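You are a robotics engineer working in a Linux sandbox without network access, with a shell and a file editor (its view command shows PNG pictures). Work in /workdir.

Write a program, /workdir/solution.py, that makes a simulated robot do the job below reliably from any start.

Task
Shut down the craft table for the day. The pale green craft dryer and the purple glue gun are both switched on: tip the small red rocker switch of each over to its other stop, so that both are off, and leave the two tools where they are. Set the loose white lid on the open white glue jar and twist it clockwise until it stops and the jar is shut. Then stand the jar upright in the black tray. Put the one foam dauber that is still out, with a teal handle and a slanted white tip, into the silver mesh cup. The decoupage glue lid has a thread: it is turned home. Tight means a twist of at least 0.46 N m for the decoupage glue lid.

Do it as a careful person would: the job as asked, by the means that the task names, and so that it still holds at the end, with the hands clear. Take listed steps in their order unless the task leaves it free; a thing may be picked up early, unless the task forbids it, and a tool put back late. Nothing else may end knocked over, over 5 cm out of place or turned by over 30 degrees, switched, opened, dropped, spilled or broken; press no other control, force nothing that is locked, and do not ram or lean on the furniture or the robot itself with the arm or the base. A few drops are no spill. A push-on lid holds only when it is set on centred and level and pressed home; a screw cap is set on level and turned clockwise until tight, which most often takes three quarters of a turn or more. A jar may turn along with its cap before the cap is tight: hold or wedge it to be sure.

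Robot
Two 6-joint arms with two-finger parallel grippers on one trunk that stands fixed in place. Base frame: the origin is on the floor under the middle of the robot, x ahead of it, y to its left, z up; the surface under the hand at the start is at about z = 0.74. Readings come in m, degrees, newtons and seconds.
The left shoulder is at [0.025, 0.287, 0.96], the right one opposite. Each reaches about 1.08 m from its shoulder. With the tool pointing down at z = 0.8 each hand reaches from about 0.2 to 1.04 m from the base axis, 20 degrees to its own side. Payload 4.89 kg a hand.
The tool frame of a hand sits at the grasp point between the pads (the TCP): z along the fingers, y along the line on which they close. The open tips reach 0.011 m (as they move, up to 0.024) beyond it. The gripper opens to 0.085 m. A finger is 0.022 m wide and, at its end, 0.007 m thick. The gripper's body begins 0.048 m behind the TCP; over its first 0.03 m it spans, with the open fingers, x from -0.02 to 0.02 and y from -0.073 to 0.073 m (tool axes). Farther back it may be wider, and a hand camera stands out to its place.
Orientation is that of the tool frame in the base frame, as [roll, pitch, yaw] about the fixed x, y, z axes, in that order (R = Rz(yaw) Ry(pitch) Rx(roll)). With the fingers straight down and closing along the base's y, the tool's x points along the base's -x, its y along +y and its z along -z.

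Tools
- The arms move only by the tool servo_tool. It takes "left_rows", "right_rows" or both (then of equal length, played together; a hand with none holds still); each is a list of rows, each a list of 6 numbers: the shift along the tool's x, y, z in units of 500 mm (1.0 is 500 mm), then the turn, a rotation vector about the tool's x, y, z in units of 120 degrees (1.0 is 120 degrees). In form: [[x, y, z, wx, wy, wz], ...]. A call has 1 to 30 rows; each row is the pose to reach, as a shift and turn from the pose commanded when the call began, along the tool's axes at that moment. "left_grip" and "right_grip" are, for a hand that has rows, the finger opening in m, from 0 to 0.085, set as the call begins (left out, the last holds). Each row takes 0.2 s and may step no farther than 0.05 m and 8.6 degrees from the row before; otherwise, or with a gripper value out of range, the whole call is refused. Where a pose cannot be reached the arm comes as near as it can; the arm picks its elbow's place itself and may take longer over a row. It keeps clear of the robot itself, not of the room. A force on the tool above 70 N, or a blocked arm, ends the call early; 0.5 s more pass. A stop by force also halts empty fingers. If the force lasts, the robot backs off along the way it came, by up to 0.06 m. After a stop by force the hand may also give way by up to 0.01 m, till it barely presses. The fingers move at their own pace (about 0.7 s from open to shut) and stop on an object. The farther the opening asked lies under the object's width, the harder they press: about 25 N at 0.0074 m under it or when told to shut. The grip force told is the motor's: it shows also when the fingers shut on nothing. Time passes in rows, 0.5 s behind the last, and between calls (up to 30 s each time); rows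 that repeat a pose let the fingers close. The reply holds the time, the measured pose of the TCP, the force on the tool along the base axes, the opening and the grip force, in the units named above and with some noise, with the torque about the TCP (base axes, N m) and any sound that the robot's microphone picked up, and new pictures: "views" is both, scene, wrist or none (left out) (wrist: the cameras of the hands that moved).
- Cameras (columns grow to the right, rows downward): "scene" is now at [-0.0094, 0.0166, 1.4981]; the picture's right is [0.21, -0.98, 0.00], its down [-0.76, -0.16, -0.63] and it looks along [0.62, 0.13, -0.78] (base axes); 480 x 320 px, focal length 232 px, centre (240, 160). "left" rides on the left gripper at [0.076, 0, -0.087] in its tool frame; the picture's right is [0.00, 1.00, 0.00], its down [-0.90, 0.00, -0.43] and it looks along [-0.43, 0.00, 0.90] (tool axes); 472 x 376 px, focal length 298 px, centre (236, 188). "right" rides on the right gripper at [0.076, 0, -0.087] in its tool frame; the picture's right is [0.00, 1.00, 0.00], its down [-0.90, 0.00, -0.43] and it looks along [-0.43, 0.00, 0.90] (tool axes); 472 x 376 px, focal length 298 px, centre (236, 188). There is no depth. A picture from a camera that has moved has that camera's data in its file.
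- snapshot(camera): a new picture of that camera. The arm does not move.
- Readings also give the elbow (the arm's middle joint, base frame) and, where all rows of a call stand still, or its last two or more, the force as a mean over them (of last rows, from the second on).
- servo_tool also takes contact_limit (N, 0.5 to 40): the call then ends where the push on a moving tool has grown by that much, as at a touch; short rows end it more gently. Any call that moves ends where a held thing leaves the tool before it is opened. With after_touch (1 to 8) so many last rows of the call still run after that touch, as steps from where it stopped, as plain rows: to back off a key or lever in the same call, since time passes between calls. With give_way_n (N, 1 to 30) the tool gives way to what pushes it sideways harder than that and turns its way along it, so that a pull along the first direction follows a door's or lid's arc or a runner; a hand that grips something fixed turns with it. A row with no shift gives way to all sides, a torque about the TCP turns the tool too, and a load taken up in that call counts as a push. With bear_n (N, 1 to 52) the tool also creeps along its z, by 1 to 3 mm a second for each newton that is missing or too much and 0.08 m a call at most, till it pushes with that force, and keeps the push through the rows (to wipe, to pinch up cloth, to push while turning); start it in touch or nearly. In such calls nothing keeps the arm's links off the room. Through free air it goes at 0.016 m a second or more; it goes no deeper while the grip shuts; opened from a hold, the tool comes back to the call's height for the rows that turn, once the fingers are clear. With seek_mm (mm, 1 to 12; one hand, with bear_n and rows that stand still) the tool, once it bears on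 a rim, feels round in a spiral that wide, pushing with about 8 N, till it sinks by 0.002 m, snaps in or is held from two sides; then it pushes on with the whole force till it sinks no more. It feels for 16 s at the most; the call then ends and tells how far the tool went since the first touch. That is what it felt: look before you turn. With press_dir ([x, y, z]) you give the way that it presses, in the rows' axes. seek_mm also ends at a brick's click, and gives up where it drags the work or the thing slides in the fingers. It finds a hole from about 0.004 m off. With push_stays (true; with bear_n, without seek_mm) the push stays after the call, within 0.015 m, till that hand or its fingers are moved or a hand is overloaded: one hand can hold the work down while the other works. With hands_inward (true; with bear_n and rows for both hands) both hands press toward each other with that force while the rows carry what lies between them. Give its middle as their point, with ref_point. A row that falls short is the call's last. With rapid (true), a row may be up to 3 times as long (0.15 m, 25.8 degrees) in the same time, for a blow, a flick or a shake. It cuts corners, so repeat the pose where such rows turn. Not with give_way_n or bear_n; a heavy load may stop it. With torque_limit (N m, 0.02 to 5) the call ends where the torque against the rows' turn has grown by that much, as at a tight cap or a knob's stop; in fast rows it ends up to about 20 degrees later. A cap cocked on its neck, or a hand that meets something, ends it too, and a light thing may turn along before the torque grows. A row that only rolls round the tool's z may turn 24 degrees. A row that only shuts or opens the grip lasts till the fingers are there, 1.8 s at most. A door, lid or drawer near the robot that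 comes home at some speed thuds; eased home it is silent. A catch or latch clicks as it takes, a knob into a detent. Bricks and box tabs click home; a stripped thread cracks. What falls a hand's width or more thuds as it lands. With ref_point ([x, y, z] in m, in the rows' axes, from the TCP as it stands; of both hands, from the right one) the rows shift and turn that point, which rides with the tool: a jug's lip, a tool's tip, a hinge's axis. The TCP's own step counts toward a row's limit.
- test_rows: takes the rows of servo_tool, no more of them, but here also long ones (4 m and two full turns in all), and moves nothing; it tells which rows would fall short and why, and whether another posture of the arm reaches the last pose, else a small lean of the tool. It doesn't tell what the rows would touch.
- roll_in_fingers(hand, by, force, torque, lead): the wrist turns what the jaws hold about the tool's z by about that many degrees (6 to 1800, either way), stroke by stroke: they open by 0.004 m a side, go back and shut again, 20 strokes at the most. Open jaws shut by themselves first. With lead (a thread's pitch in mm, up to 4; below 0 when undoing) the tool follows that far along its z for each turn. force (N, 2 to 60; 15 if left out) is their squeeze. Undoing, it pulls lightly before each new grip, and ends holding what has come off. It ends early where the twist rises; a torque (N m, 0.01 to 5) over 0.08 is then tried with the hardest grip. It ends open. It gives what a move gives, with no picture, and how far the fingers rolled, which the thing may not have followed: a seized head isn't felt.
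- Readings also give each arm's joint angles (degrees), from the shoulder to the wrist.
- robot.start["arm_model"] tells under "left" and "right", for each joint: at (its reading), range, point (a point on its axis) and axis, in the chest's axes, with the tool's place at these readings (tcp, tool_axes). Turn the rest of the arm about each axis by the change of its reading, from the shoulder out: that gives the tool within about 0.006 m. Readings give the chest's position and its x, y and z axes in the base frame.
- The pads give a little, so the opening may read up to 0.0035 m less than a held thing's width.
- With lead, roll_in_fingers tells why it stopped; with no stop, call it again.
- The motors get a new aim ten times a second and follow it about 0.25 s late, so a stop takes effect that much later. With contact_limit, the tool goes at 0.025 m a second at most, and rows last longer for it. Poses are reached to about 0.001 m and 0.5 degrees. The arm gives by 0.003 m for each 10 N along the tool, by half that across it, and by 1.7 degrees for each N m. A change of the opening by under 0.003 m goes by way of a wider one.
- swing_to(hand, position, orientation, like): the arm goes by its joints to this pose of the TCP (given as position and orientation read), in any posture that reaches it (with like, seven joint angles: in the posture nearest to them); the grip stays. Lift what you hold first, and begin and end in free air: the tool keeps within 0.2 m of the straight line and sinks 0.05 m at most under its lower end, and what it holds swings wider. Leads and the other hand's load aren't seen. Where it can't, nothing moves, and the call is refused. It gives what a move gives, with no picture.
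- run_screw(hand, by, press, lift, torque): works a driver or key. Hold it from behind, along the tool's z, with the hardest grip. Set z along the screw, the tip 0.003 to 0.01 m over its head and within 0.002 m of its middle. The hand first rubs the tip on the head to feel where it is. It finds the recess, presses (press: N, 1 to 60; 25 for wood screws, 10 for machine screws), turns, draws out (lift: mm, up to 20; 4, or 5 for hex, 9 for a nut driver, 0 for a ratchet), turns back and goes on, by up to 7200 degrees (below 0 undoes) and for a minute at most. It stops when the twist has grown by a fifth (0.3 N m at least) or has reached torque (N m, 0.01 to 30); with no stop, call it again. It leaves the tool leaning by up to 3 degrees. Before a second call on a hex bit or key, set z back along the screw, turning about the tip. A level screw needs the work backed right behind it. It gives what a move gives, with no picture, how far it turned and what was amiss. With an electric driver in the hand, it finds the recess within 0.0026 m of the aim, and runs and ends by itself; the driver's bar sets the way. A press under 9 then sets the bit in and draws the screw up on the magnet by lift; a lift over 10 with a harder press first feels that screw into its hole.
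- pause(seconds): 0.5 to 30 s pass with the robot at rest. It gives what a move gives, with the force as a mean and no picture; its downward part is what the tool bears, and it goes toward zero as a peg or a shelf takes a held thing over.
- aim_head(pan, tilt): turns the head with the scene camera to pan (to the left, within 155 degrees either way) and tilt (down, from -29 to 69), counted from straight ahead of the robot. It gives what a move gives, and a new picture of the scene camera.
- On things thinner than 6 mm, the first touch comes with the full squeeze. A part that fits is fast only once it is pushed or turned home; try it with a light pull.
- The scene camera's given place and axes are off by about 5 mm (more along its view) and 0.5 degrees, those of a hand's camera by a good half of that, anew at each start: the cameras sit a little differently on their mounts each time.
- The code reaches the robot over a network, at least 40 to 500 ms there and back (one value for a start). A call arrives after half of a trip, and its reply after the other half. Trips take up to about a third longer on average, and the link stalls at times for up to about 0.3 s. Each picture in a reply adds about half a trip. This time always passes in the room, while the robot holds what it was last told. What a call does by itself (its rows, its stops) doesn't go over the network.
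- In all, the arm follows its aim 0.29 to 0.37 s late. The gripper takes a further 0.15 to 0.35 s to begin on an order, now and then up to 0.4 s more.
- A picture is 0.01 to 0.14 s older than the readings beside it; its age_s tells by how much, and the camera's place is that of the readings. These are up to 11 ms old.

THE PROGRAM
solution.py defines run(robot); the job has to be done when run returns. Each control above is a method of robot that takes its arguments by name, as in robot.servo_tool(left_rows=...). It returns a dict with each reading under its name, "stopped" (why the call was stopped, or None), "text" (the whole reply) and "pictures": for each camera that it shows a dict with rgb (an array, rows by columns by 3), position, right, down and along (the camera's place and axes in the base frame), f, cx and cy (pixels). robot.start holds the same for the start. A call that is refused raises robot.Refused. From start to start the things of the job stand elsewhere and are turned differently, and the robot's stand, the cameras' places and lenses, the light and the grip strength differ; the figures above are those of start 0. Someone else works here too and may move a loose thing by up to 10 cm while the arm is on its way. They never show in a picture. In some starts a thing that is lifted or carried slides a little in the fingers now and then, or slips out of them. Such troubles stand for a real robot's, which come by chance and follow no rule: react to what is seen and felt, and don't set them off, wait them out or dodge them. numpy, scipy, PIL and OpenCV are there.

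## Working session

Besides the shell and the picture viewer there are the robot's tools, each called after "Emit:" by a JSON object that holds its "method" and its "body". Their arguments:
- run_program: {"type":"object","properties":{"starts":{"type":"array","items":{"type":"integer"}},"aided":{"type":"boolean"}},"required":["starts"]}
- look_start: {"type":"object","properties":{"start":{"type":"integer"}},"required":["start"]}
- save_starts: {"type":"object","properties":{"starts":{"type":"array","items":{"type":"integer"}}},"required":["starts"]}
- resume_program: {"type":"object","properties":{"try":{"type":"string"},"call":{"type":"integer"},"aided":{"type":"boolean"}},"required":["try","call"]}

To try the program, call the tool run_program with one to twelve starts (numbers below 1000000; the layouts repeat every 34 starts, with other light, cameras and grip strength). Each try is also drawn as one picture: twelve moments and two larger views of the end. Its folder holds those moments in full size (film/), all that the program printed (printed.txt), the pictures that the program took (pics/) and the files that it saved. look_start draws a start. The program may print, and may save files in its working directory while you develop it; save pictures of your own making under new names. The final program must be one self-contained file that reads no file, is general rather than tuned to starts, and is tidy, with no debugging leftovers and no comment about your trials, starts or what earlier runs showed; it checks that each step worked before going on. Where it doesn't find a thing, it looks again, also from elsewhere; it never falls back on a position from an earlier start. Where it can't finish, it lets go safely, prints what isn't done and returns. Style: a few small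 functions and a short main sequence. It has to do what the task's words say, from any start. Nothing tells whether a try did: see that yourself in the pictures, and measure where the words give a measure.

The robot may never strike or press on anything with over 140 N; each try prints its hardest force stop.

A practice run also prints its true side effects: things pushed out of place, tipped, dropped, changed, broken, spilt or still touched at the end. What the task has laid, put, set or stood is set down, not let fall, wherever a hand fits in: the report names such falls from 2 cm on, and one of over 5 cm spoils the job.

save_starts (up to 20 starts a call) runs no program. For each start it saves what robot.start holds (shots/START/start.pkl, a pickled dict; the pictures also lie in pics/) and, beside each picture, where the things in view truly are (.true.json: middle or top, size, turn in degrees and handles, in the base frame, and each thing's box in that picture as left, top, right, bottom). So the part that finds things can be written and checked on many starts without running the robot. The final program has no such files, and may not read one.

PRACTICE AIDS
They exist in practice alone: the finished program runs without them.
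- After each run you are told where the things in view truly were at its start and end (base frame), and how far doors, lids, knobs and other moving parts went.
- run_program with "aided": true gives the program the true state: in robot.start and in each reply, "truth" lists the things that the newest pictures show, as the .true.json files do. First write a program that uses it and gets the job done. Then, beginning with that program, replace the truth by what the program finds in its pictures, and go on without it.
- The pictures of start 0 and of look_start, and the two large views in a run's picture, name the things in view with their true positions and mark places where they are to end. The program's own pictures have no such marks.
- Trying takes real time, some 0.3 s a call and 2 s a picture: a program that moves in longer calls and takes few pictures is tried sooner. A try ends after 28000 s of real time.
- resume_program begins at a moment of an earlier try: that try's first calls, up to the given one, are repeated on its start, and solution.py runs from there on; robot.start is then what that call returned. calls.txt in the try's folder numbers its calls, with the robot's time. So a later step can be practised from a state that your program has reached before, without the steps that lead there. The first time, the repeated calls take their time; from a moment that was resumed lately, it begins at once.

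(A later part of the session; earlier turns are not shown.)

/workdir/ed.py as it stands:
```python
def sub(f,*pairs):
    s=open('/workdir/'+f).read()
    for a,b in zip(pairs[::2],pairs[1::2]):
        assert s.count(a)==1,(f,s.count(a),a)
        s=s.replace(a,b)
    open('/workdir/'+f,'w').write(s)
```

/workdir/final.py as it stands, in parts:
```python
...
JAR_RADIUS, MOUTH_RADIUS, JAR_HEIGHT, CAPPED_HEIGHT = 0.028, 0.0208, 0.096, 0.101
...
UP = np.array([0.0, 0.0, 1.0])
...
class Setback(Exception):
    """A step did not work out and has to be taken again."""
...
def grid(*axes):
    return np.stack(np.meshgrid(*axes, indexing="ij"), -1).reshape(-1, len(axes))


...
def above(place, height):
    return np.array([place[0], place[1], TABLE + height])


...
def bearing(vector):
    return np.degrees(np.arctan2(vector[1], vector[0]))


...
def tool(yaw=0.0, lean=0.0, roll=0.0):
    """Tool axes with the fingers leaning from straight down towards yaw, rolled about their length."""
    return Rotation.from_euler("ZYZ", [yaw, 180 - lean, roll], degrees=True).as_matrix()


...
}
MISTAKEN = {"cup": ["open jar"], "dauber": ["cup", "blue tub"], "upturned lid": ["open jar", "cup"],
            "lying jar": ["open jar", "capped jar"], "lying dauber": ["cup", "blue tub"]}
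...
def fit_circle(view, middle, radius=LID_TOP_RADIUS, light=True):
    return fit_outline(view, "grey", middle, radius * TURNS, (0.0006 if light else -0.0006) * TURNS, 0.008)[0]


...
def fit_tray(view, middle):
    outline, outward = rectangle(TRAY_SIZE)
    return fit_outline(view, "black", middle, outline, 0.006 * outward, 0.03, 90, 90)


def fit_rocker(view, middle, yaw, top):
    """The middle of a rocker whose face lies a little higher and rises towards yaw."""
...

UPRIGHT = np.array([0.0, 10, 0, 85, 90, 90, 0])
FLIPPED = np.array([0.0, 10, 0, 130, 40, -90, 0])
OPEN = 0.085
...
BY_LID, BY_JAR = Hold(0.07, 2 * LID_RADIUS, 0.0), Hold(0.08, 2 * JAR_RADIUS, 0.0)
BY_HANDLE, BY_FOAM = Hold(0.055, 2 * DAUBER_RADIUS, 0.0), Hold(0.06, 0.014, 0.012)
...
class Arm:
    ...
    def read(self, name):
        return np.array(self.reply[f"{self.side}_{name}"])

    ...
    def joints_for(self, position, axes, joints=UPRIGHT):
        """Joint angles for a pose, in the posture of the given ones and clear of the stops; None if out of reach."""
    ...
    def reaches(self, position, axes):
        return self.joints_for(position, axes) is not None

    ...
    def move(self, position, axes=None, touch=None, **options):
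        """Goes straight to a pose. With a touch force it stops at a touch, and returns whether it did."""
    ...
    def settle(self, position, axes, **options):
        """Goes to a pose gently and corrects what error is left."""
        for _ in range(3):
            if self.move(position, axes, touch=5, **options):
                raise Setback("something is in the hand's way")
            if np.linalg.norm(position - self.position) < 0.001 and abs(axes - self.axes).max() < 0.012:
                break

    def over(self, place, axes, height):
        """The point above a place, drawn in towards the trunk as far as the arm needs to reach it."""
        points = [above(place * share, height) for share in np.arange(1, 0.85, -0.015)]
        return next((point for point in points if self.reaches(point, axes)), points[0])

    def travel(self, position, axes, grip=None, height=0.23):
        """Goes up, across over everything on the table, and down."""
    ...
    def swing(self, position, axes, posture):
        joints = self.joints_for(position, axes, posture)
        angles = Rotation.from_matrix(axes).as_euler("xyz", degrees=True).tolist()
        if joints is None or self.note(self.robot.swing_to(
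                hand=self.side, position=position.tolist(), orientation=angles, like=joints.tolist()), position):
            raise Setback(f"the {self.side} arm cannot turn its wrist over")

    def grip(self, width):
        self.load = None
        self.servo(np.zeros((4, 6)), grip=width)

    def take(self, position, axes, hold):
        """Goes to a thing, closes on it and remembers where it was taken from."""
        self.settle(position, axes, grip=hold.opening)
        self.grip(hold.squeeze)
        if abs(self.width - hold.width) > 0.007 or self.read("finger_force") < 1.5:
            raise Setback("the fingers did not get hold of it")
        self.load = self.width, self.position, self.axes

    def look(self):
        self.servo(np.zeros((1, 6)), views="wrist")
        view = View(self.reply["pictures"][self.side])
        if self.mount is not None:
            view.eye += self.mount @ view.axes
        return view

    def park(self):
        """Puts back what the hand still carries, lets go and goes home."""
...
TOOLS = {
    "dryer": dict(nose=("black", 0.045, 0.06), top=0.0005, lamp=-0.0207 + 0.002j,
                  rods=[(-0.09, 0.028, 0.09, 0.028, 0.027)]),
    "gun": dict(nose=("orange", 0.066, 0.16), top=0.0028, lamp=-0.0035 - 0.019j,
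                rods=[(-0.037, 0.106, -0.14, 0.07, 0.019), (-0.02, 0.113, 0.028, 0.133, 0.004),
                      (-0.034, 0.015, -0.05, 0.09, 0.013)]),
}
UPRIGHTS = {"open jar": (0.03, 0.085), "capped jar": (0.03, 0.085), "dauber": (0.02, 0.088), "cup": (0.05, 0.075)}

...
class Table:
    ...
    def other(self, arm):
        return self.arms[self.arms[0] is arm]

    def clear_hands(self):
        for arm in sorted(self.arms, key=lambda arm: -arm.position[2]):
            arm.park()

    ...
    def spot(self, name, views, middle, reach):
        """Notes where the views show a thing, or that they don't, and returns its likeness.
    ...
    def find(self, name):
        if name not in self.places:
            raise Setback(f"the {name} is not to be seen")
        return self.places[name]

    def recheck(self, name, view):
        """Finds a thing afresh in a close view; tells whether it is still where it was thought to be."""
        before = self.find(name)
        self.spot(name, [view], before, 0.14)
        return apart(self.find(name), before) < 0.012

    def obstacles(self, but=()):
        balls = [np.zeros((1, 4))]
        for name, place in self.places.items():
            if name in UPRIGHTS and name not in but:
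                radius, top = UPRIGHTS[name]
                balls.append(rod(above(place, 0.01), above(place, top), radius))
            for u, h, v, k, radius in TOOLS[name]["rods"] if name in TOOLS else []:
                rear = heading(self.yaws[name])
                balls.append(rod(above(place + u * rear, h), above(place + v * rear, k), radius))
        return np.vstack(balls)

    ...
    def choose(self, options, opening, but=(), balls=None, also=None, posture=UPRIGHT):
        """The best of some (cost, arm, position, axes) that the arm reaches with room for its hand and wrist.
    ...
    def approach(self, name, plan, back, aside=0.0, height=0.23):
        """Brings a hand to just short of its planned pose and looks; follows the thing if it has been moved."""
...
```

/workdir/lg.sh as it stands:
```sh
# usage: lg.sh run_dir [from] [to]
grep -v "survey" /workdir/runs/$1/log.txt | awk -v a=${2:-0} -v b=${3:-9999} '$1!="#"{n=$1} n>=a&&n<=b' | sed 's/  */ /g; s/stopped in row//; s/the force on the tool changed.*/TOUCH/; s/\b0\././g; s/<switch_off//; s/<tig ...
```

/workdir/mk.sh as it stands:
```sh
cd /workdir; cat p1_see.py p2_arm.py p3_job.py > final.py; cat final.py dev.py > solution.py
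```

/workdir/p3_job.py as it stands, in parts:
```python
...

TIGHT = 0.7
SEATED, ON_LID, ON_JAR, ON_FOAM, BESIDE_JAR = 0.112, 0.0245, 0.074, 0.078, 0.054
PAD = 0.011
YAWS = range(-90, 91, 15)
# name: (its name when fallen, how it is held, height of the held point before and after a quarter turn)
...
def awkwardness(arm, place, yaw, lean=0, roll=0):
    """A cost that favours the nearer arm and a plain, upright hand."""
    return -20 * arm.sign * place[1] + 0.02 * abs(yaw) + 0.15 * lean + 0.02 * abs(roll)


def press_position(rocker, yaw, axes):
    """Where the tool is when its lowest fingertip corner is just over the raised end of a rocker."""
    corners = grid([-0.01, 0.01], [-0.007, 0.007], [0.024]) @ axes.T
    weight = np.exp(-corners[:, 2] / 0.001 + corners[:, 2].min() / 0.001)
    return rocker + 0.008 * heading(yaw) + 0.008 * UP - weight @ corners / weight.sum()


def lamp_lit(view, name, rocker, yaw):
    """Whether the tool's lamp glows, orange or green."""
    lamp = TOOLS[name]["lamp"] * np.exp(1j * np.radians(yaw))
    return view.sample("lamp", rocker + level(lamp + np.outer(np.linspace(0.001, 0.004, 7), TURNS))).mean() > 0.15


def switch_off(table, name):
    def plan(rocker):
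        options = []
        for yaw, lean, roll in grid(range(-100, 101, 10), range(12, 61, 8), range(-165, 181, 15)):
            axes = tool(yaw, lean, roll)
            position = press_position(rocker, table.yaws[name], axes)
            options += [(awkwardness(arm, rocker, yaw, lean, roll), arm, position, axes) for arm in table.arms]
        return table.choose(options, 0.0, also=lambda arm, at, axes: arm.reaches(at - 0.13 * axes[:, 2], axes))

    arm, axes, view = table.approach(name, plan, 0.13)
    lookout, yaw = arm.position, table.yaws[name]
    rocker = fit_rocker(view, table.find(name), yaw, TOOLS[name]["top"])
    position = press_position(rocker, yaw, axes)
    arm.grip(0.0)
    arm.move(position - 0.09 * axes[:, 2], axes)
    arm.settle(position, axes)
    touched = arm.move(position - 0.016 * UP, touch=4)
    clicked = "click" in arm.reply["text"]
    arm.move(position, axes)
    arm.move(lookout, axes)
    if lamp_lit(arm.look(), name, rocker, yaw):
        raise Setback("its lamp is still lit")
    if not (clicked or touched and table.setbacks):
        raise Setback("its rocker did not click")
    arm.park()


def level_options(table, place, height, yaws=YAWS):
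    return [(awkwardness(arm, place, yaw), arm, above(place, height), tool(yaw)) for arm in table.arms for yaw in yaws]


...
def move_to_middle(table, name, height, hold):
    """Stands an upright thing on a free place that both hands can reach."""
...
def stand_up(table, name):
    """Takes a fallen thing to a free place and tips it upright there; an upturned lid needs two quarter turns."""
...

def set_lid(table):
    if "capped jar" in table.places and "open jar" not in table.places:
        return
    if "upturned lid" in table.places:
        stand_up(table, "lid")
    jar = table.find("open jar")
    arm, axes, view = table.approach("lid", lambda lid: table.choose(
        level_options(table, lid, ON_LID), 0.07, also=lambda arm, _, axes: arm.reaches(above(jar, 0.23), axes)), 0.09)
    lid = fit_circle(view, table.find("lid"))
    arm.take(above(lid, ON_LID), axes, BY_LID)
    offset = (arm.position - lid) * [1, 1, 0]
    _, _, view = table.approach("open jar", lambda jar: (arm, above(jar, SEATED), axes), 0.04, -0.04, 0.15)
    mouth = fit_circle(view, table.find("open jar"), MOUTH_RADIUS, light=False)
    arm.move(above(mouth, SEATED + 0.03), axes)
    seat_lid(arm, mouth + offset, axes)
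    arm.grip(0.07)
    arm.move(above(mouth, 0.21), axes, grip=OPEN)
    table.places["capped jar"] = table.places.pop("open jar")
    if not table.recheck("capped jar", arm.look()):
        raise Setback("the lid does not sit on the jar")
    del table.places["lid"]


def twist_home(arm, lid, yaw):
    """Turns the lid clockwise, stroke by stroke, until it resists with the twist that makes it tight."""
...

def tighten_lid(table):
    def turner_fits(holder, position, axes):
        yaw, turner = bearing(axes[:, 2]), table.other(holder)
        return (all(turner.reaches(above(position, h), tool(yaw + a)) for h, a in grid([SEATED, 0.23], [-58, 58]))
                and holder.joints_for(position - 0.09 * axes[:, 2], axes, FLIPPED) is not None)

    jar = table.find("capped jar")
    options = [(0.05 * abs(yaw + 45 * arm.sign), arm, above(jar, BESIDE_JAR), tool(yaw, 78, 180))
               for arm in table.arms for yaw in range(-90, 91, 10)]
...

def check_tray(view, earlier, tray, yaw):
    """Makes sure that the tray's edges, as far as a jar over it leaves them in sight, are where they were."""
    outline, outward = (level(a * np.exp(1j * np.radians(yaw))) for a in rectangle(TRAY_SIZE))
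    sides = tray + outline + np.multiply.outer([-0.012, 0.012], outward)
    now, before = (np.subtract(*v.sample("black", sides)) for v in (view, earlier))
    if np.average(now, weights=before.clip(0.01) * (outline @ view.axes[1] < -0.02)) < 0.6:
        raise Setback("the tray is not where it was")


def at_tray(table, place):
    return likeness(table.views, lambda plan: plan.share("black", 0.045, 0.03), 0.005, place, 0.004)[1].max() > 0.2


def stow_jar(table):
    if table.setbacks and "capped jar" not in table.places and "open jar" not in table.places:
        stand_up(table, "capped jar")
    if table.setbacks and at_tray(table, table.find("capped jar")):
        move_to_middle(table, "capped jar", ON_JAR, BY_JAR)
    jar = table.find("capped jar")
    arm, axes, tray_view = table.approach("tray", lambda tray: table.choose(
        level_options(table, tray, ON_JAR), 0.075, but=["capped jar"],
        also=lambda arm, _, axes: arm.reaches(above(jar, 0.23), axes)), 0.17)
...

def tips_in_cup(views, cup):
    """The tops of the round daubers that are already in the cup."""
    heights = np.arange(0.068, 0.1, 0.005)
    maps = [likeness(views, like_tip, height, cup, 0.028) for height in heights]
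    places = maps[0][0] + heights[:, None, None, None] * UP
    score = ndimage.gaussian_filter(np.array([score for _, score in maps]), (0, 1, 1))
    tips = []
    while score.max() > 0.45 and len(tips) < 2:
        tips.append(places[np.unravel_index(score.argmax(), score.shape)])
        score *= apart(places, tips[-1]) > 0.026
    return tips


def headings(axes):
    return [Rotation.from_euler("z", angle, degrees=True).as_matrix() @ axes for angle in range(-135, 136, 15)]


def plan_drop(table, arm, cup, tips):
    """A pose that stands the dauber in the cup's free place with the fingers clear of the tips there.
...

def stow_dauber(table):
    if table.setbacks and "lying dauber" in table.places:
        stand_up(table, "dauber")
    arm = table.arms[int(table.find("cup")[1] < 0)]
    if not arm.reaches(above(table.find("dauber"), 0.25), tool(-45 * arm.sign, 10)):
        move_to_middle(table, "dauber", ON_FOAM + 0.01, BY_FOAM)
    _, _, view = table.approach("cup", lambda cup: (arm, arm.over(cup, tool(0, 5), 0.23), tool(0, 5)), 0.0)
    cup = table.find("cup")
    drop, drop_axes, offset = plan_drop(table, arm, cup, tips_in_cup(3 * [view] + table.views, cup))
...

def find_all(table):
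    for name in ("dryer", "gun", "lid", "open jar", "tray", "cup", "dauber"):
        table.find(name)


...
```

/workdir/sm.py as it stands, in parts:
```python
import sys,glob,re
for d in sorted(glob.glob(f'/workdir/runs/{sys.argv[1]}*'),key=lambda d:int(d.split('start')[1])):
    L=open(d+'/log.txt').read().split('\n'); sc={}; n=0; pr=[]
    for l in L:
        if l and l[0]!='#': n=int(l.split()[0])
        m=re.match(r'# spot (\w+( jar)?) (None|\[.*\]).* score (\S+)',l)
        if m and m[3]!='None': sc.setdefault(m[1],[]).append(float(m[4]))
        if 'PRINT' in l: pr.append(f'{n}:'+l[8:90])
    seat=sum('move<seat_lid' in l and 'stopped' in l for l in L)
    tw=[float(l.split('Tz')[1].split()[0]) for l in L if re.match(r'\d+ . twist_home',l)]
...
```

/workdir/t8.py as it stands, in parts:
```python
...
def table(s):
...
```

```bash
cd /workdir && sh mk.sh; python3 sm.py 021; for s in 38 45 48 49 50 51; do echo $s $(grep ASKEW runs/021_start$s/log.txt | sed 's/.*) //' | tr '\n' '|'); done; for s in 45 48; do echo == $s; sh lg.sh 021_start$s 160 400 150 | sed 's/<_take2//' | awk '/ASKEW Hold.opening=.06,/{f=1} f' | grep -v "^# spot \(dryer\|gun\|tray\|lid\|open\|capp\|blue\|upt\|lying j\)" | cut -c1-135 | head -75; done
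```

```text
38 dry.69 gun.46 lid.84 ope.82 tra.61 cup.60 dau.55 cap.76 seat 1 tw 20 [0.02, 0.62, 0.7] clicks 2 ['195:All done.']
45 dry.52 gun.61 lid.84 ope.79 tra.62 cup.49 dau.55 cap.84 seat 1 tw 20 [0.08, 0.62, 0.71] clicks 2 ['181:Setback: the dauber does not go into the cup', '302:All done.']
48 dry.67 gun.42 lid.67 ope.75 tra.60 cup.54 dau.49 cap.73 seat 5 tw 20 [0.05, 0.54, 0.69] clicks 2 ['188:Setback: the dauber does not go into the cup', '229:Setback: no hand can get there', '282:All done.']
49 dry.67 gun.42 lid.84 ope.78 tra.62 cup.53 dau.54 cap.60 seat 1 tw 20 [0.05, 0.63, 0.74] clicks 2 ['186:All done.']
50 dry.64 gun.40 lid.84 ope.81 tra.61 cup.54 dau.49 cap.74 seat 2 tw 21 [0.62, 0.66, 0.83] clicks 2 ['178:All done.']
51 dry.54 gun.61 lid.84 ope.82 tra.62 cup.55 dau.52 cap.79 seat 2 tw 21 [0.64, 0.71, 0.74] clicks 2 ['183:All done.']
38 8.2 2.0|-8.1 1.6|8.4 1.5|
45 9.4 3.2|9.1 1.8|-8.5 4.8|8.8 4.2|
48 -7.8 1.0|-8.2 2.9|-7.2 2.8|
49 8.4 0.8|7.8 3.9|5.6 3.1|
50 5.6 3.5|-7.3 10.9|-6.7 3.5|
51 5.0 1.7|-4.2 8.4|-4.7 2.1|
== 45
# ASKEW Hold(opening=.06, width=.014, squeeze=.012) -8.5 4.8
171 l move<settle<take [ .5842 -.1628 .8365] F [ .9 -.4 -.4] Tz .0 w .0606 .0 
172 l move<settle<take [ .5858 -.1618 .8378] F [-.2 .5 -.2] Tz .01 w .0606 .0 
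173 l grip<take [ .5859 -.161 .8379] F [ .4 -.3 -.8] Tz .01 w .0121 4.7 
174 l move [ .5869 -.1616 .862 ] F [ . -.4 . ] Tz .0 w .0121 5.1 
175 l move [ .5875 -.1621 .8726] F [.7 .3 .3] Tz .03 w .0121 4.9 
176 l move<travel [ .5887 -.1612 .9686] F [ .1 -.3 -.5] Tz .02 w .0121 5.1 
177 l move<travel [.8342 .2781 .9824] F [ . -.7 -.7] Tz -.01 w .0121 4.8 
178 l move<travel [.8385 .276 .9626] F [ .5 -.4 . ] Tz .02 w .0121 5.3 
179 l look [.8385 .2761 .9626] F [ .4 .4 -1. ] Tz -.03 w .0121 4.9 
# spot cup [.818 .2883 .843 ] score .49
180 l move [.8393 .2764 .9465] F [-1.1 .3 -.4] Tz -.01 w .0121 5.5 
181 l move [.8392 .2762 .8858] F [1.2 .7 .7] Tz -.03 w .0127 5.7  18 (left hand): TOUCH
# PRINT Setback: the dauber does not go into the cup
# spot cup [.8011 .2893 .843 ] score .74
# spot dauber [ .6196 -.2173 .766 ] score .79
# spot lying dauber [ .6177 -.2214 .7555] -129 score .84
# choose right [ .6177 -.2214 .768 ] yaw/lean/roll -129 0 0 cpu .0
221 r move<travel<approach<stand_up [ .4081 -.3297 .9995] F [.1 .2 .6] Tz .01 w .0851 .0 
222 r move<travel<approach<stand_up [ .6081 -.2365 .9724] F [ .1 -.8 .3] Tz -.03 w .0851 .0 
223 r move<travel<approach<stand_up [ .6064 -.24 .8762] F [-.5 -.1 .8] Tz -.05 w .0851 .1 
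224 r look<approach<stand_up [ .6065 -.24 .8764] F [. .4 .1] Tz -.01 w .0851 .1 
# spot lying dauber [ .6176 -.2215 .7555] -129 score .84
# choose right [ .548 -.044 .764] yaw/lean/roll 180 55 180 cpu .0
# ASKEW Hold(opening=.055, width=.031, squeeze=.0) 8.8 4.2
225 r move<settle<take<carry<stand_up [ .6137 -.2207 .7734] F [ .8 -.2 -.3] Tz -.02 w .0555 .1 
226 r move<settle<take<carry<stand_up [ .6165 -.2239 .7709] F [-.5 .2 . ] Tz .01 w .0555 .1 
227 r move<settle<take<carry<stand_up [ .6166 -.2236 .772 ] F [ . -.2 .2] Tz -.04 w .0555 .0 
228 r grip<take<carry<stand_up [ .6166 -.2236 .7721] F [-.2 -.6 .8] Tz .02 w .0308 32.1 
229 r move<carry<stand_up [ .6165 -.2199 .7982] F [-.6 .5 -.7] Tz -.02 w .0308 31.5 
230 r move<carry<stand_up [ .6184 -.2221 .8081] F [. .3 .4] Tz .01 w .0308 31.9 
231 r move<travel<carry<stand_up [ .6179 -.2223 .9073] F [-.7 -.8 -.4] Tz .01 w .0308 31.9 
232 r move<travel<carry<stand_up [ .4989 -.1338 .9363] F [ .3 .1 -.6] Tz -.02 w .0308 31.6 
233 r move<travel<carry<stand_up [ .5458 -.0423 .9052] F [ .4 -.7 -.4] Tz .01 w .0308 32.1 
234 r move<travel<carry<stand_up [ .5481 -.0462 .7949] F [-.7 -.3 .4] Tz .0 w .0308 31.5 
235 r move<carry<stand_up [ .5476 -.0447 .7738] F [-.1 .4 1.7] Tz .0 w .0308 31.4  8 (right hand): TOUCH
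236 r grip<carry<stand_up [ .5475 -.0448 .7739] F [-.5 -.3 .6] Tz -.01 w .0555 .0 
237 r move<settle<take<carry<stand_up [ .5422 -.0437 .7655] F [ .2 -.4 -.4] Tz .01 w .0555 .1 
238 r grip<take<carry<stand_up [ .5422 -.0438 .7656] F [-.1 -.8 .7] Tz .01 w .0309 31.5 
239 r move<travel<carry<stand_up [ .5407 -.0428 .8264] F [-.4 .8 .5] Tz .01 w .0309 32.1 
240 r move<travel<carry<stand_up [ .5583 -.0447 .8282] F [ .7 -.9 -.8] Tz -.02 w .0309 31.7 
241 r move<travel<carry<stand_up [ .5572 -.0453 .7925] F [-1.2 .3 -.1] Tz .0 w .0309 31.9 
242 r move<carry<stand_up [ .5579 -.0443 .7691] F [-1.4 .3 1.3] Tz .0 w .0309 31.4  8 (right hand): TOUCH
243 r grip<carry<stand_up [ .5579 -.0443 .7692] F [ .4 -.4 1. ] Tz .05 w .0558 .0 
244 r grip<stand_up [ .5577 -.0435 .7693] F [ . -.2 .2] Tz -.05 w .085 .1 
245 r move<stand_up [ .5569 -.0438 .8909] F [. . .6] Tz -.03 w .085 .0 
# spot cup [.8014 .2895 .843 ] score .73
# spot dauber [ .5479 -.0437 .766 ] score .64
# spot lying dauber None -129 score .63
280 l move<travel<approach [.8006 .2889 .9687] F [-.2 .5 .8] Tz .01 w .0854 .0 
281 l look<approach [.8004 .2891 .9689] F [.4 .4 . ] Tz .0 w .0854 .0 
# spot cup [.8018 .2887 .843 ] score .71
# choose left [.8187 .278 .837 ] yaw/lean/roll -26 0 0 cpu .2
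# choose left [ .5479 -.0437 .833 ] yaw/lean/roll 4 0 0 cpu .0
282 l move<travel<approach [ .488 -.0437 .9719] F [ .6 -.5 -.1] Tz .02 w .0854 .0 
283 l move<travel<approach [ .4861 -.0477 .8945] F [ .4 -.3 -.3] Tz .0 w .0854 .0 
284 l look<approach [ .4861 -.0476 .8946] F [-.7 -.1 .7] Tz -.02 w .0854 .0 
# spot dauber [ .5471 -.0443 .766 ] score .6
285 l move [ .5499 -.0433 .883 ] F [-.9 1. -.3] Tz -.02 w .0854 .0 
286 l move<settle<take [ .5465 -.0457 .8334] F [1.1 .9 .1] Tz .03 w .0606 .0 
287 l move<settle<take [ .5475 -.0458 .8334] F [-.3 -.1 -.1] Tz .04 w .0606 .2 
288 l move<settle<take [ .5481 -.0444 .8333] F [ .4 .1 -.4] Tz .02 w .0606 .0 
289 l grip<take [ .5481 -.0444 .8337] F [-.3 .8 .2] Tz -.02 w .0128 4.6 
290 l move<travel [ .5479 -.0432 .973 ] F [.9 .4 . ] Tz -.01 w .0133 4.5 
291 l move<travel [.8174 .2798 .9773] F [-.2 -1.1 .4] Tz -.03 w .0133 4.3 
292 l move<travel [.8194 .2766 .9618] F [ .4 -.7 -.1] Tz .03 w .0133 4.7 
293 l look [.8195 .2766 .9617] F [-.8 .2 -.1] Tz -.04 w .0133 4.2 
# spot cup [.8025 .2891 .843 ] score .51
294 l move [.8182 .2765 .9463] F [ .3 .3 -.6] Tz .0 w .0133 4.8 
295 l move [.8184 .2763 .8368] F [-.3 .1 1.2] Tz .0 w .0133 4.6 
296 l grip [.8184 .2763 .8362] F [-.3 .1 .3] Tz .0 w .0345 .2 
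297 l move [.8176 .2778 .8763] F [.1 .3 .3] Tz .0 w .0345 .0 
298 l grip [.8177 .2778 .8763] F [.3 .2 .5] Tz .0 w .0 26.2 
299 l move [.8187 .2789 .961 ] F [ .6 .7 -.2] Tz .01 w .0 26.0 
300 l look [.8188 .2789 .9606] F [-.5 -.1 . ] Tz -.02 w .0 26.5 
== 48
# ASKEW Hold(opening=.06, width=.014, squeeze=.012) -7.2 2.8
178 l move<settle<take [ .4956 -.3754 .8355] F [ . -1.1 .4] Tz .01 w .06 .0 
179 l move<settle<take [ .4951 -.3764 .8353] F [-.1 1.3 -.1] Tz -.01 w .06 .2 
180 l grip<take [ .4952 -.3763 .8356] F [-.7 .3 .6] Tz .0 w .0134 4.9 
181 l move [ .4944 -.3788 .8632] F [-.1 . -.5] Tz .04 w .0134 4.4 
182 l move [ .4938 -.3788 .871 ] F [ .7 -.2 -.4] Tz -.01 w .0134 4.1 
183 l move<travel [ .494 -.3795 .971 ] F [-.7 -.6 -.6] Tz .04 w .0134 4.9 
184 l move<travel [.8364 .1768 .9828] F [ .3 -.1 .7] Tz -.02 w .0134 4.6 
185 l move<travel [.836 .1763 .9603] F [-.2 .2 -.2] Tz .02 w .0134 4.2 
186 l look [.836 .1764 .9605] F [ .5 -.1 .6] Tz .02 w .0134 4.7 
# spot cup [.8181 .188 .843 ] score .54
187 l move [.8374 .1772 .9468] F [-.8 -.8 .2] Tz -.03 w .0134 4.2 
188 l move [.836 .1778 .875 ] F [-.2 -.6 2.3] Tz -.01 w .0134 5.4  21 (left hand): TOUCH
# PRINT Setback: the dauber does not go into the cup
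# spot cup [.8142 .2026 .843 ] score .79
# spot dauber [ .4967 -.3686 .766 ] score .68
# spot lying dauber None score .68
228 l move<travel<approach [.8128 .2036 .9705] F [ . . -.2] Tz .02 w .0851 .0 
229 l look<approach [.8127 .2036 .9706] F [ .5 -.5 -.3] Tz -.03 w .0851 .1 
# spot cup [.8135 .2021 .843 ] score .82
# PRINT Setback: no hand can get there
# spot cup [.8135 .2022 .843 ] score .79
# spot dauber [ .4974 -.3693 .766 ] score .49
# spot lying dauber None score .49
263 l move<travel<approach [.81 .2025 .9714] F [ .3 -1. -.5] Tz .03 w .0851 .2 
264 l look<approach [.8099 .2026 .9714] F [.1 .3 . ] Tz .02 w .0851 .0 
# spot cup [.8129 .2021 .843 ] score .79
# choose left [.8322 .2042 .8521] yaw/lean/roll -25 20 -37 cpu .1
# choose left [ .4989 -.3676 .8321] yaw/lean/roll -85 20 -37 cpu .0
265 l move<travel<approach [ .4567 -.3014 .9704] F [-.2 . 1. ] Tz .0 w .0851 .0 
266 l move<travel<approach [ .456 -.3025 .876 ] F [ .4 -.8 -.4] Tz .01 w .0851 .0 
267 l look<approach [ .456 -.3025 .8761] F [-.3 .4 -.6] Tz -.01 w .0851 .1 
# spot dauber [ .4946 -.3703 .766 ] score .82
268 l move [ .4953 -.3524 .8799] F [ .1 -.7 .7] Tz .02 w .0851 .1 
269 l move<settle<take [ .4965 -.3691 .8329] F [-.2 .5 -.5] Tz .01 w .0604 .0 
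270 l grip<take [ .4965 -.369 .8332] F [ .3 -.5 -.6] Tz -.01 w .0131 5.0 
271 l move<travel [ .4954 -.3712 .9703] F [ .1 .2 -.6] Tz -.01 w .0131 4.9 
272 l move<travel [.8342 .2048 .9815] F [ .1 -.1 .1] Tz -.01 w .0131 4.5 
273 l look [.834 .2045 .9814] F [-.8 -.9 .5] Tz .0 w .0131 4.9 
# spot cup [.8144 .2042 .843 ] score .59
274 l move [.8325 .2033 .962 ] F [ .5 -.4 .5] Tz .01 w .0131 4.2 
275 l move [.8315 .2054 .8524] F [-.8 -.4 .5] Tz .01 w .0131 4.7 
276 l grip [.8315 .2054 .8525] F [-.1 .2 . ] Tz .01 w .0344 .0 
277 l move [.8312 .2044 .8934] F [-.5 -.3 .1] Tz .0 w .0344 .0 
278 l grip [.8312 .2044 .8934] F [-.1 .9 -.4] Tz -.03 w .0 18.3 
279 l move [.8306 .2043 .9768] F [ .4 -.1 -.1] Tz -.02 w .0 17.8 
280 l look [.8307 .2043 .9766] F [-.1 .5 -.3] Tz .0 w .0 17.7 
# spot dauber None score .0
281 l move<travel<park [.8311 .2055 .9698] F [-.4 . -.3] Tz .02 w .0 18.3 
282 l move<travel<park [.3613 .4193 1.1002] F [-.3 .1 .4] Tz .0 w .0849 .0 
# PRINT All done.
```

```bash
cd /workdir && cp p3_job.py /tmp/p3_old.py && cat > e12.py <<'E'
from ed import sub
s=open('p3_job.py').read()
def between(a,b): return s[s.index(a):s.index(b)]
sub('p3_job.py',
between('def switch_off(table, name):','def level_options('),
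'''def plan_press(table, rocker, rear):
    """A pose that tips a rocker with the shut fingers, clear of the tool's body."""
    options = []
    for yaw, lean, roll in grid(range(-100, 101, 10), range(12, 61, 8), range(-165, 181, 15)):
        axes = tool(yaw, lean, roll)
        position = press_position(rocker, rear, axes)
        options += [(awkwardness(arm, rocker, yaw, lean, roll), arm, position, axes) for arm in table.arms]
    return table.choose(options, 0.0, also=lambda arm, at, axes: arm.reaches(at - 0.13 * axes[:, 2], axes))


def switch_off(table, name):
    """Presses the raised end of a tool's rocker and makes sure that its lamp has gone out."""
    arm, axes, view = table.approach(name, lambda rocker: plan_press(table, rocker, table.yaws[name]), 0.13)
    lookout, yaw = arm.position, table.yaws[name]
    rocker = fit_rocker(view, table.find(name), yaw, TOOLS[name]["top"])
    position = press_position(rocker, yaw, axes)
    arm.grip(0.0)
    arm.move(position - 0.09 * axes[:, 2], axes)
    arm.settle(position, axes)
    touched = arm.move(position - 0.016 * UP, touch=4)
    clicked = "click" in arm.reply["text"]
    arm.move(position, axes)
    arm.move(lookout, axes)
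    if lamp_lit(arm.look(), name, rocker, yaw):
        raise Setback("its lamp is still lit")
    if not (clicked or touched and table.setbacks):
        raise Setback("its rocker did not click")
    arm.park()


''',
'''def set_lid(table):
''','''def set_lid(table):
    """Sets the lid on the jar, unless it is there already."""
''',
between('def tighten_lid(table):','def check_tray('),
'''def plan_hold(table, jar):
    """A pose that holds the jar from the side and leaves the other hand free to turn the lid."""
    def turner_fits(holder, position, axes):
        yaw, turner = bearing(axes[:, 2]), table.other(holder)
        return (all(turner.reaches(above(position, h), tool(yaw + a)) for h, a in grid([SEATED, 0.23], [-58, 58]))
                and holder.joints_for(position - 0.09 * axes[:, 2], axes, FLIPPED) is not None)

    options = [(0.05 * abs(yaw + 45 * arm.sign), arm, above(jar, BESIDE_JAR), tool(yaw, 78, 180))
               for arm in table.arms for yaw in range(-90, 91, 10)]
    return table.choose(options, OPEN, but=["capped jar"], also=turner_fits, posture=FLIPPED)


def look_at_lid(table, arm):
    """The exact middle of the lid on the jar under a hand."""
    view = arm.look()
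    if not table.recheck("capped jar", view):
        raise Setback("the jar is not where it should be")
    return fit_circle(view, table.find("capped jar"))


def tighten_lid(table):
    """Holds the jar with one hand and twists the lid tight with the other."""
    set_lid(table)
    jar = table.find("capped jar")
    holder, position, axes = plan_hold(table, jar)
    turner, yaw, short = table.other(holder), bearing(axes[:, 2]), position - 0.09 * axes[:, 2]
    table.clear_hands()
    holder.swing(short + 0.23 * UP, axes, FLIPPED)
    holder.move(short + 0.08 * UP, axes)
    holder.settle(short, axes)
    turner.travel(above(jar, 0.21), tool(yaw), height=0.3)
    holder.settle(above(look_at_lid(table, turner), BESIDE_JAR) + 0.003 * axes[:, 2], axes)
    holder.grip(0.0)
    if abs(holder.width - 2 * JAR_RADIUS) > 0.005:
        raise Setback("the fingers did not get hold of the jar")
    lid = look_at_lid(table, turner)
    turner.move(above(lid, 0.17), tool(yaw + 55))
    twist_home(turner, lid, yaw)
    table.clear_hands()


''',
between('def stow_jar(table):','def tips_in_cup('),
'''def fetch_jar(table, arm, tray):
    """Takes the jar and carries it over the tray, no higher than the things on the way call for."""
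    _, axes, view = table.approach("capped jar", lambda jar: table.choose(
        [option for option in level_options(table, jar, ON_JAR) if option[1] is arm], 0.08, but=["capped jar"]), 0.13)
    jar = fit_circle(view, table.find("capped jar"))
    arm.take(above(jar, ON_JAR), axes, BY_JAR)
    way = np.linspace(above(jar, 0.06), above(tray, 0.06), 30)
    balls = table.obstacles(but=["capped jar"])
    lift = 0.045 if (cdist(way, balls[:, :3]) - balls[:, 3]).min() > 0.055 else 0.125
    arm.move(above(jar, ON_JAR + lift))
    arm.move(above(tray, ON_JAR + lift))
    return axes


def stow_jar(table):
    """Stands the shut jar in the middle of the tray."""
    if table.setbacks and "capped jar" not in table.places and "open jar" not in table.places:
        stand_up(table, "capped jar")
    if table.setbacks and at_tray(table, table.find("capped jar")):
        move_to_middle(table, "capped jar", ON_JAR, BY_JAR)
    jar = table.find("capped jar")
    arm, _, tray_view = table.approach("tray", lambda tray: table.choose(
        level_options(table, tray, ON_JAR), 0.075, but=["capped jar"],
        also=lambda arm, _, axes: arm.reaches(above(jar, 0.23), axes)), 0.17)
    tray, yaw = fit_tray(tray_view, table.find("tray"))
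    axes = fetch_jar(table, arm, tray)
    check_tray(arm.look(), tray_view, tray, yaw)
    arm.move(above(tray, ON_JAR + 0.03), axes)
    if not arm.move(above(tray, ON_JAR - 0.01), touch=3):
        raise Setback("the jar met no floor")
    arm.grip(0.08)
    arm.move(above(tray, 0.24), axes)
    view = arm.look()
    table.places["capped jar"] = tray
    if not table.recheck("capped jar", view):
        raise Setback("the jar does not stand in the tray")
    check_tray(view, tray_view, tray, yaw)
    arm.park()


''',
'''def headings(axes):
''','''def headings(axes):
    """The same tool axes, swung round the vertical in steps."""
''',
between('def stow_dauber(table):','def find_all('),
'''def fetch_dauber(table, arm, drop_axes, offset):
    """Takes the dauber by its foam tip, with the hand leaning as it will over the cup."""
    def looks_and_lifts(arm, position, axes):
        return all(arm.reaches(position + shift, axes) for shift in (axes @ [0.06, 0, -0.065], 0.12 * UP))

    _, axes, _ = table.approach("dauber", lambda dauber: table.choose(
        [(abs(axes - tool()).sum(), arm, above(dauber, 0) + axes @ offset, axes) for axes in headings(drop_axes)],
        0.06, but=["dauber"], also=looks_and_lifts), 0.065, 0.06)
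    position = above(table.find("dauber"), 0) + axes @ offset
    arm.move(position - 0.05 * axes[:, 2], axes)
    arm.take(position, axes, BY_FOAM)


def lower_into_cup(arm, drop, axes):
    """Lowers the dauber to the cup's floor and lets go; shutting the fingers above it shows that it stayed."""
    arm.move(drop + 0.11 * UP, axes)
    arm.move(drop, axes, touch=2.5)
    if arm.position[2] > drop[2] + 0.012:
        raise Setback("the dauber does not go into the cup")
    for _ in range(3):
        arm.grip(0.034)
        arm.move(drop + 0.04 * UP, axes, touch=10)
        arm.grip(0.0)
        if arm.width < 0.002:
            break
        arm.move(drop, axes, touch=2.5)
    arm.move(drop + 0.125 * UP, axes)


def stow_dauber(table):
    """Stands the dauber in the cup, beside those that are there."""
    if table.setbacks and "lying dauber" in table.places:
        stand_up(table, "dauber")
    arm = table.arms[int(table.find("cup")[1] < 0)]
    if not arm.reaches(above(table.find("dauber"), 0.25), tool(-45 * arm.sign, 10)):
        move_to_middle(table, "dauber", ON_FOAM + 0.01, BY_FOAM)
    _, _, view = table.approach("cup", lambda cup: (arm, arm.over(cup, tool(0, 5), 0.23), tool(0, 5)), 0.0)
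    cup = table.find("cup")
    drop, axes, offset = plan_drop(table, arm, cup, tips_in_cup(3 * [view] + table.views, cup))
    fetch_dauber(table, arm, axes, offset)
    arm.travel(drop + 0.125 * UP, axes, height=0.24)
    if not table.recheck("cup", arm.look()):
        raise Setback("the cup has been moved")
    lower_into_cup(arm, drop, axes)
    if table.spot("dauber", [arm.look()], cup, 0.14) > 0.3:
        raise Setback("the dauber is not in the cup")
    arm.park()


''',
'''TIGHT = 0.7
SEATED, ON_LID, ON_JAR, ON_FOAM, BESIDE_JAR = 0.112, 0.0245, 0.074, 0.078, 0.054
PAD = 0.011
''','''# The twist in N m at which the lid is left, well over the 0.46 that counts as tight.
TIGHT = 0.7
# Heights of the tool in its holds, and how far beyond it the middle of the shut pads lies.
SEATED, ON_LID, ON_JAR, ON_FOAM, BESIDE_JAR = 0.112, 0.0245, 0.074, 0.078, 0.054
PAD = 0.011
''')
sub('p2_arm.py','''UPRIGHT = np.array([0.0, 10, 0, 85, 90, 90, 0])''','''# Joint angles of the usual posture, and of the one with the wrist turned over for a hold from the side.
UPRIGHT = np.array([0.0, 10, 0, 85, 90, 90, 0])''',
'''UPRIGHTS = {''','''# name: (radius, height) of the row of balls that stands for it
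STANDING = {''','name in UPRIGHTS','name in STANDING','= UPRIGHTS[name]','= STANDING[name]')
sub('p1_see.py','''MISTAKEN = {''','''# name: the things at whose places it is not looked for
MISTAKEN = {''')
E
python3 e12.py && sh mk.sh && python3 -m py_compile final.py && awk 'length>120' final.py; python3 -m pyflakes final.py 2>&1 | head; wc -l final.py; sed -n '/^def find_all/,$p' final.py
```

```text
python3.13: No module named pyflakes
1052 final.py
def find_all(table):
    for name in ("dryer", "gun", "lid", "open jar", "tray", "cup", "dauber"):
        table.find(name)


def attempt(table, step, tries=6):
    """Takes a step, and after each setback lets go, looks afresh and takes it again."""
    for table.setbacks in range(tries):
        try:
            if not table.views:
                table.survey()
            step(table)
            return True
        except (Setback, table.arms[0].robot.Refused) as reason:
            print("Setback:", reason)
            table.views = []
    return False


def run(robot):
    table = Table(robot)
    attempt(table, find_all, tries=2)
    chores = [[("switch off the craft dryer", lambda table: switch_off(table, "dryer"))],
              [("switch off the glue gun", lambda table: switch_off(table, "gun"))],
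              [("set the lid on the jar", set_lid), ("twist the lid tight", tighten_lid),
               ("stand the jar in the tray", stow_jar)],
              [("put the dauber into the cup", stow_dauber)]]
    for steps in chores:
        while steps and attempt(table, steps[0][1]):
            steps.pop(0)
    try:
        table.clear_hands()
    except (Setback, robot.Refused) as reason:
        print("The hands could not go home:", reason)
    left = [name for steps in chores for name, _ in steps]
    print("Not done: " + "; ".join(left) if left else "All done.")
```

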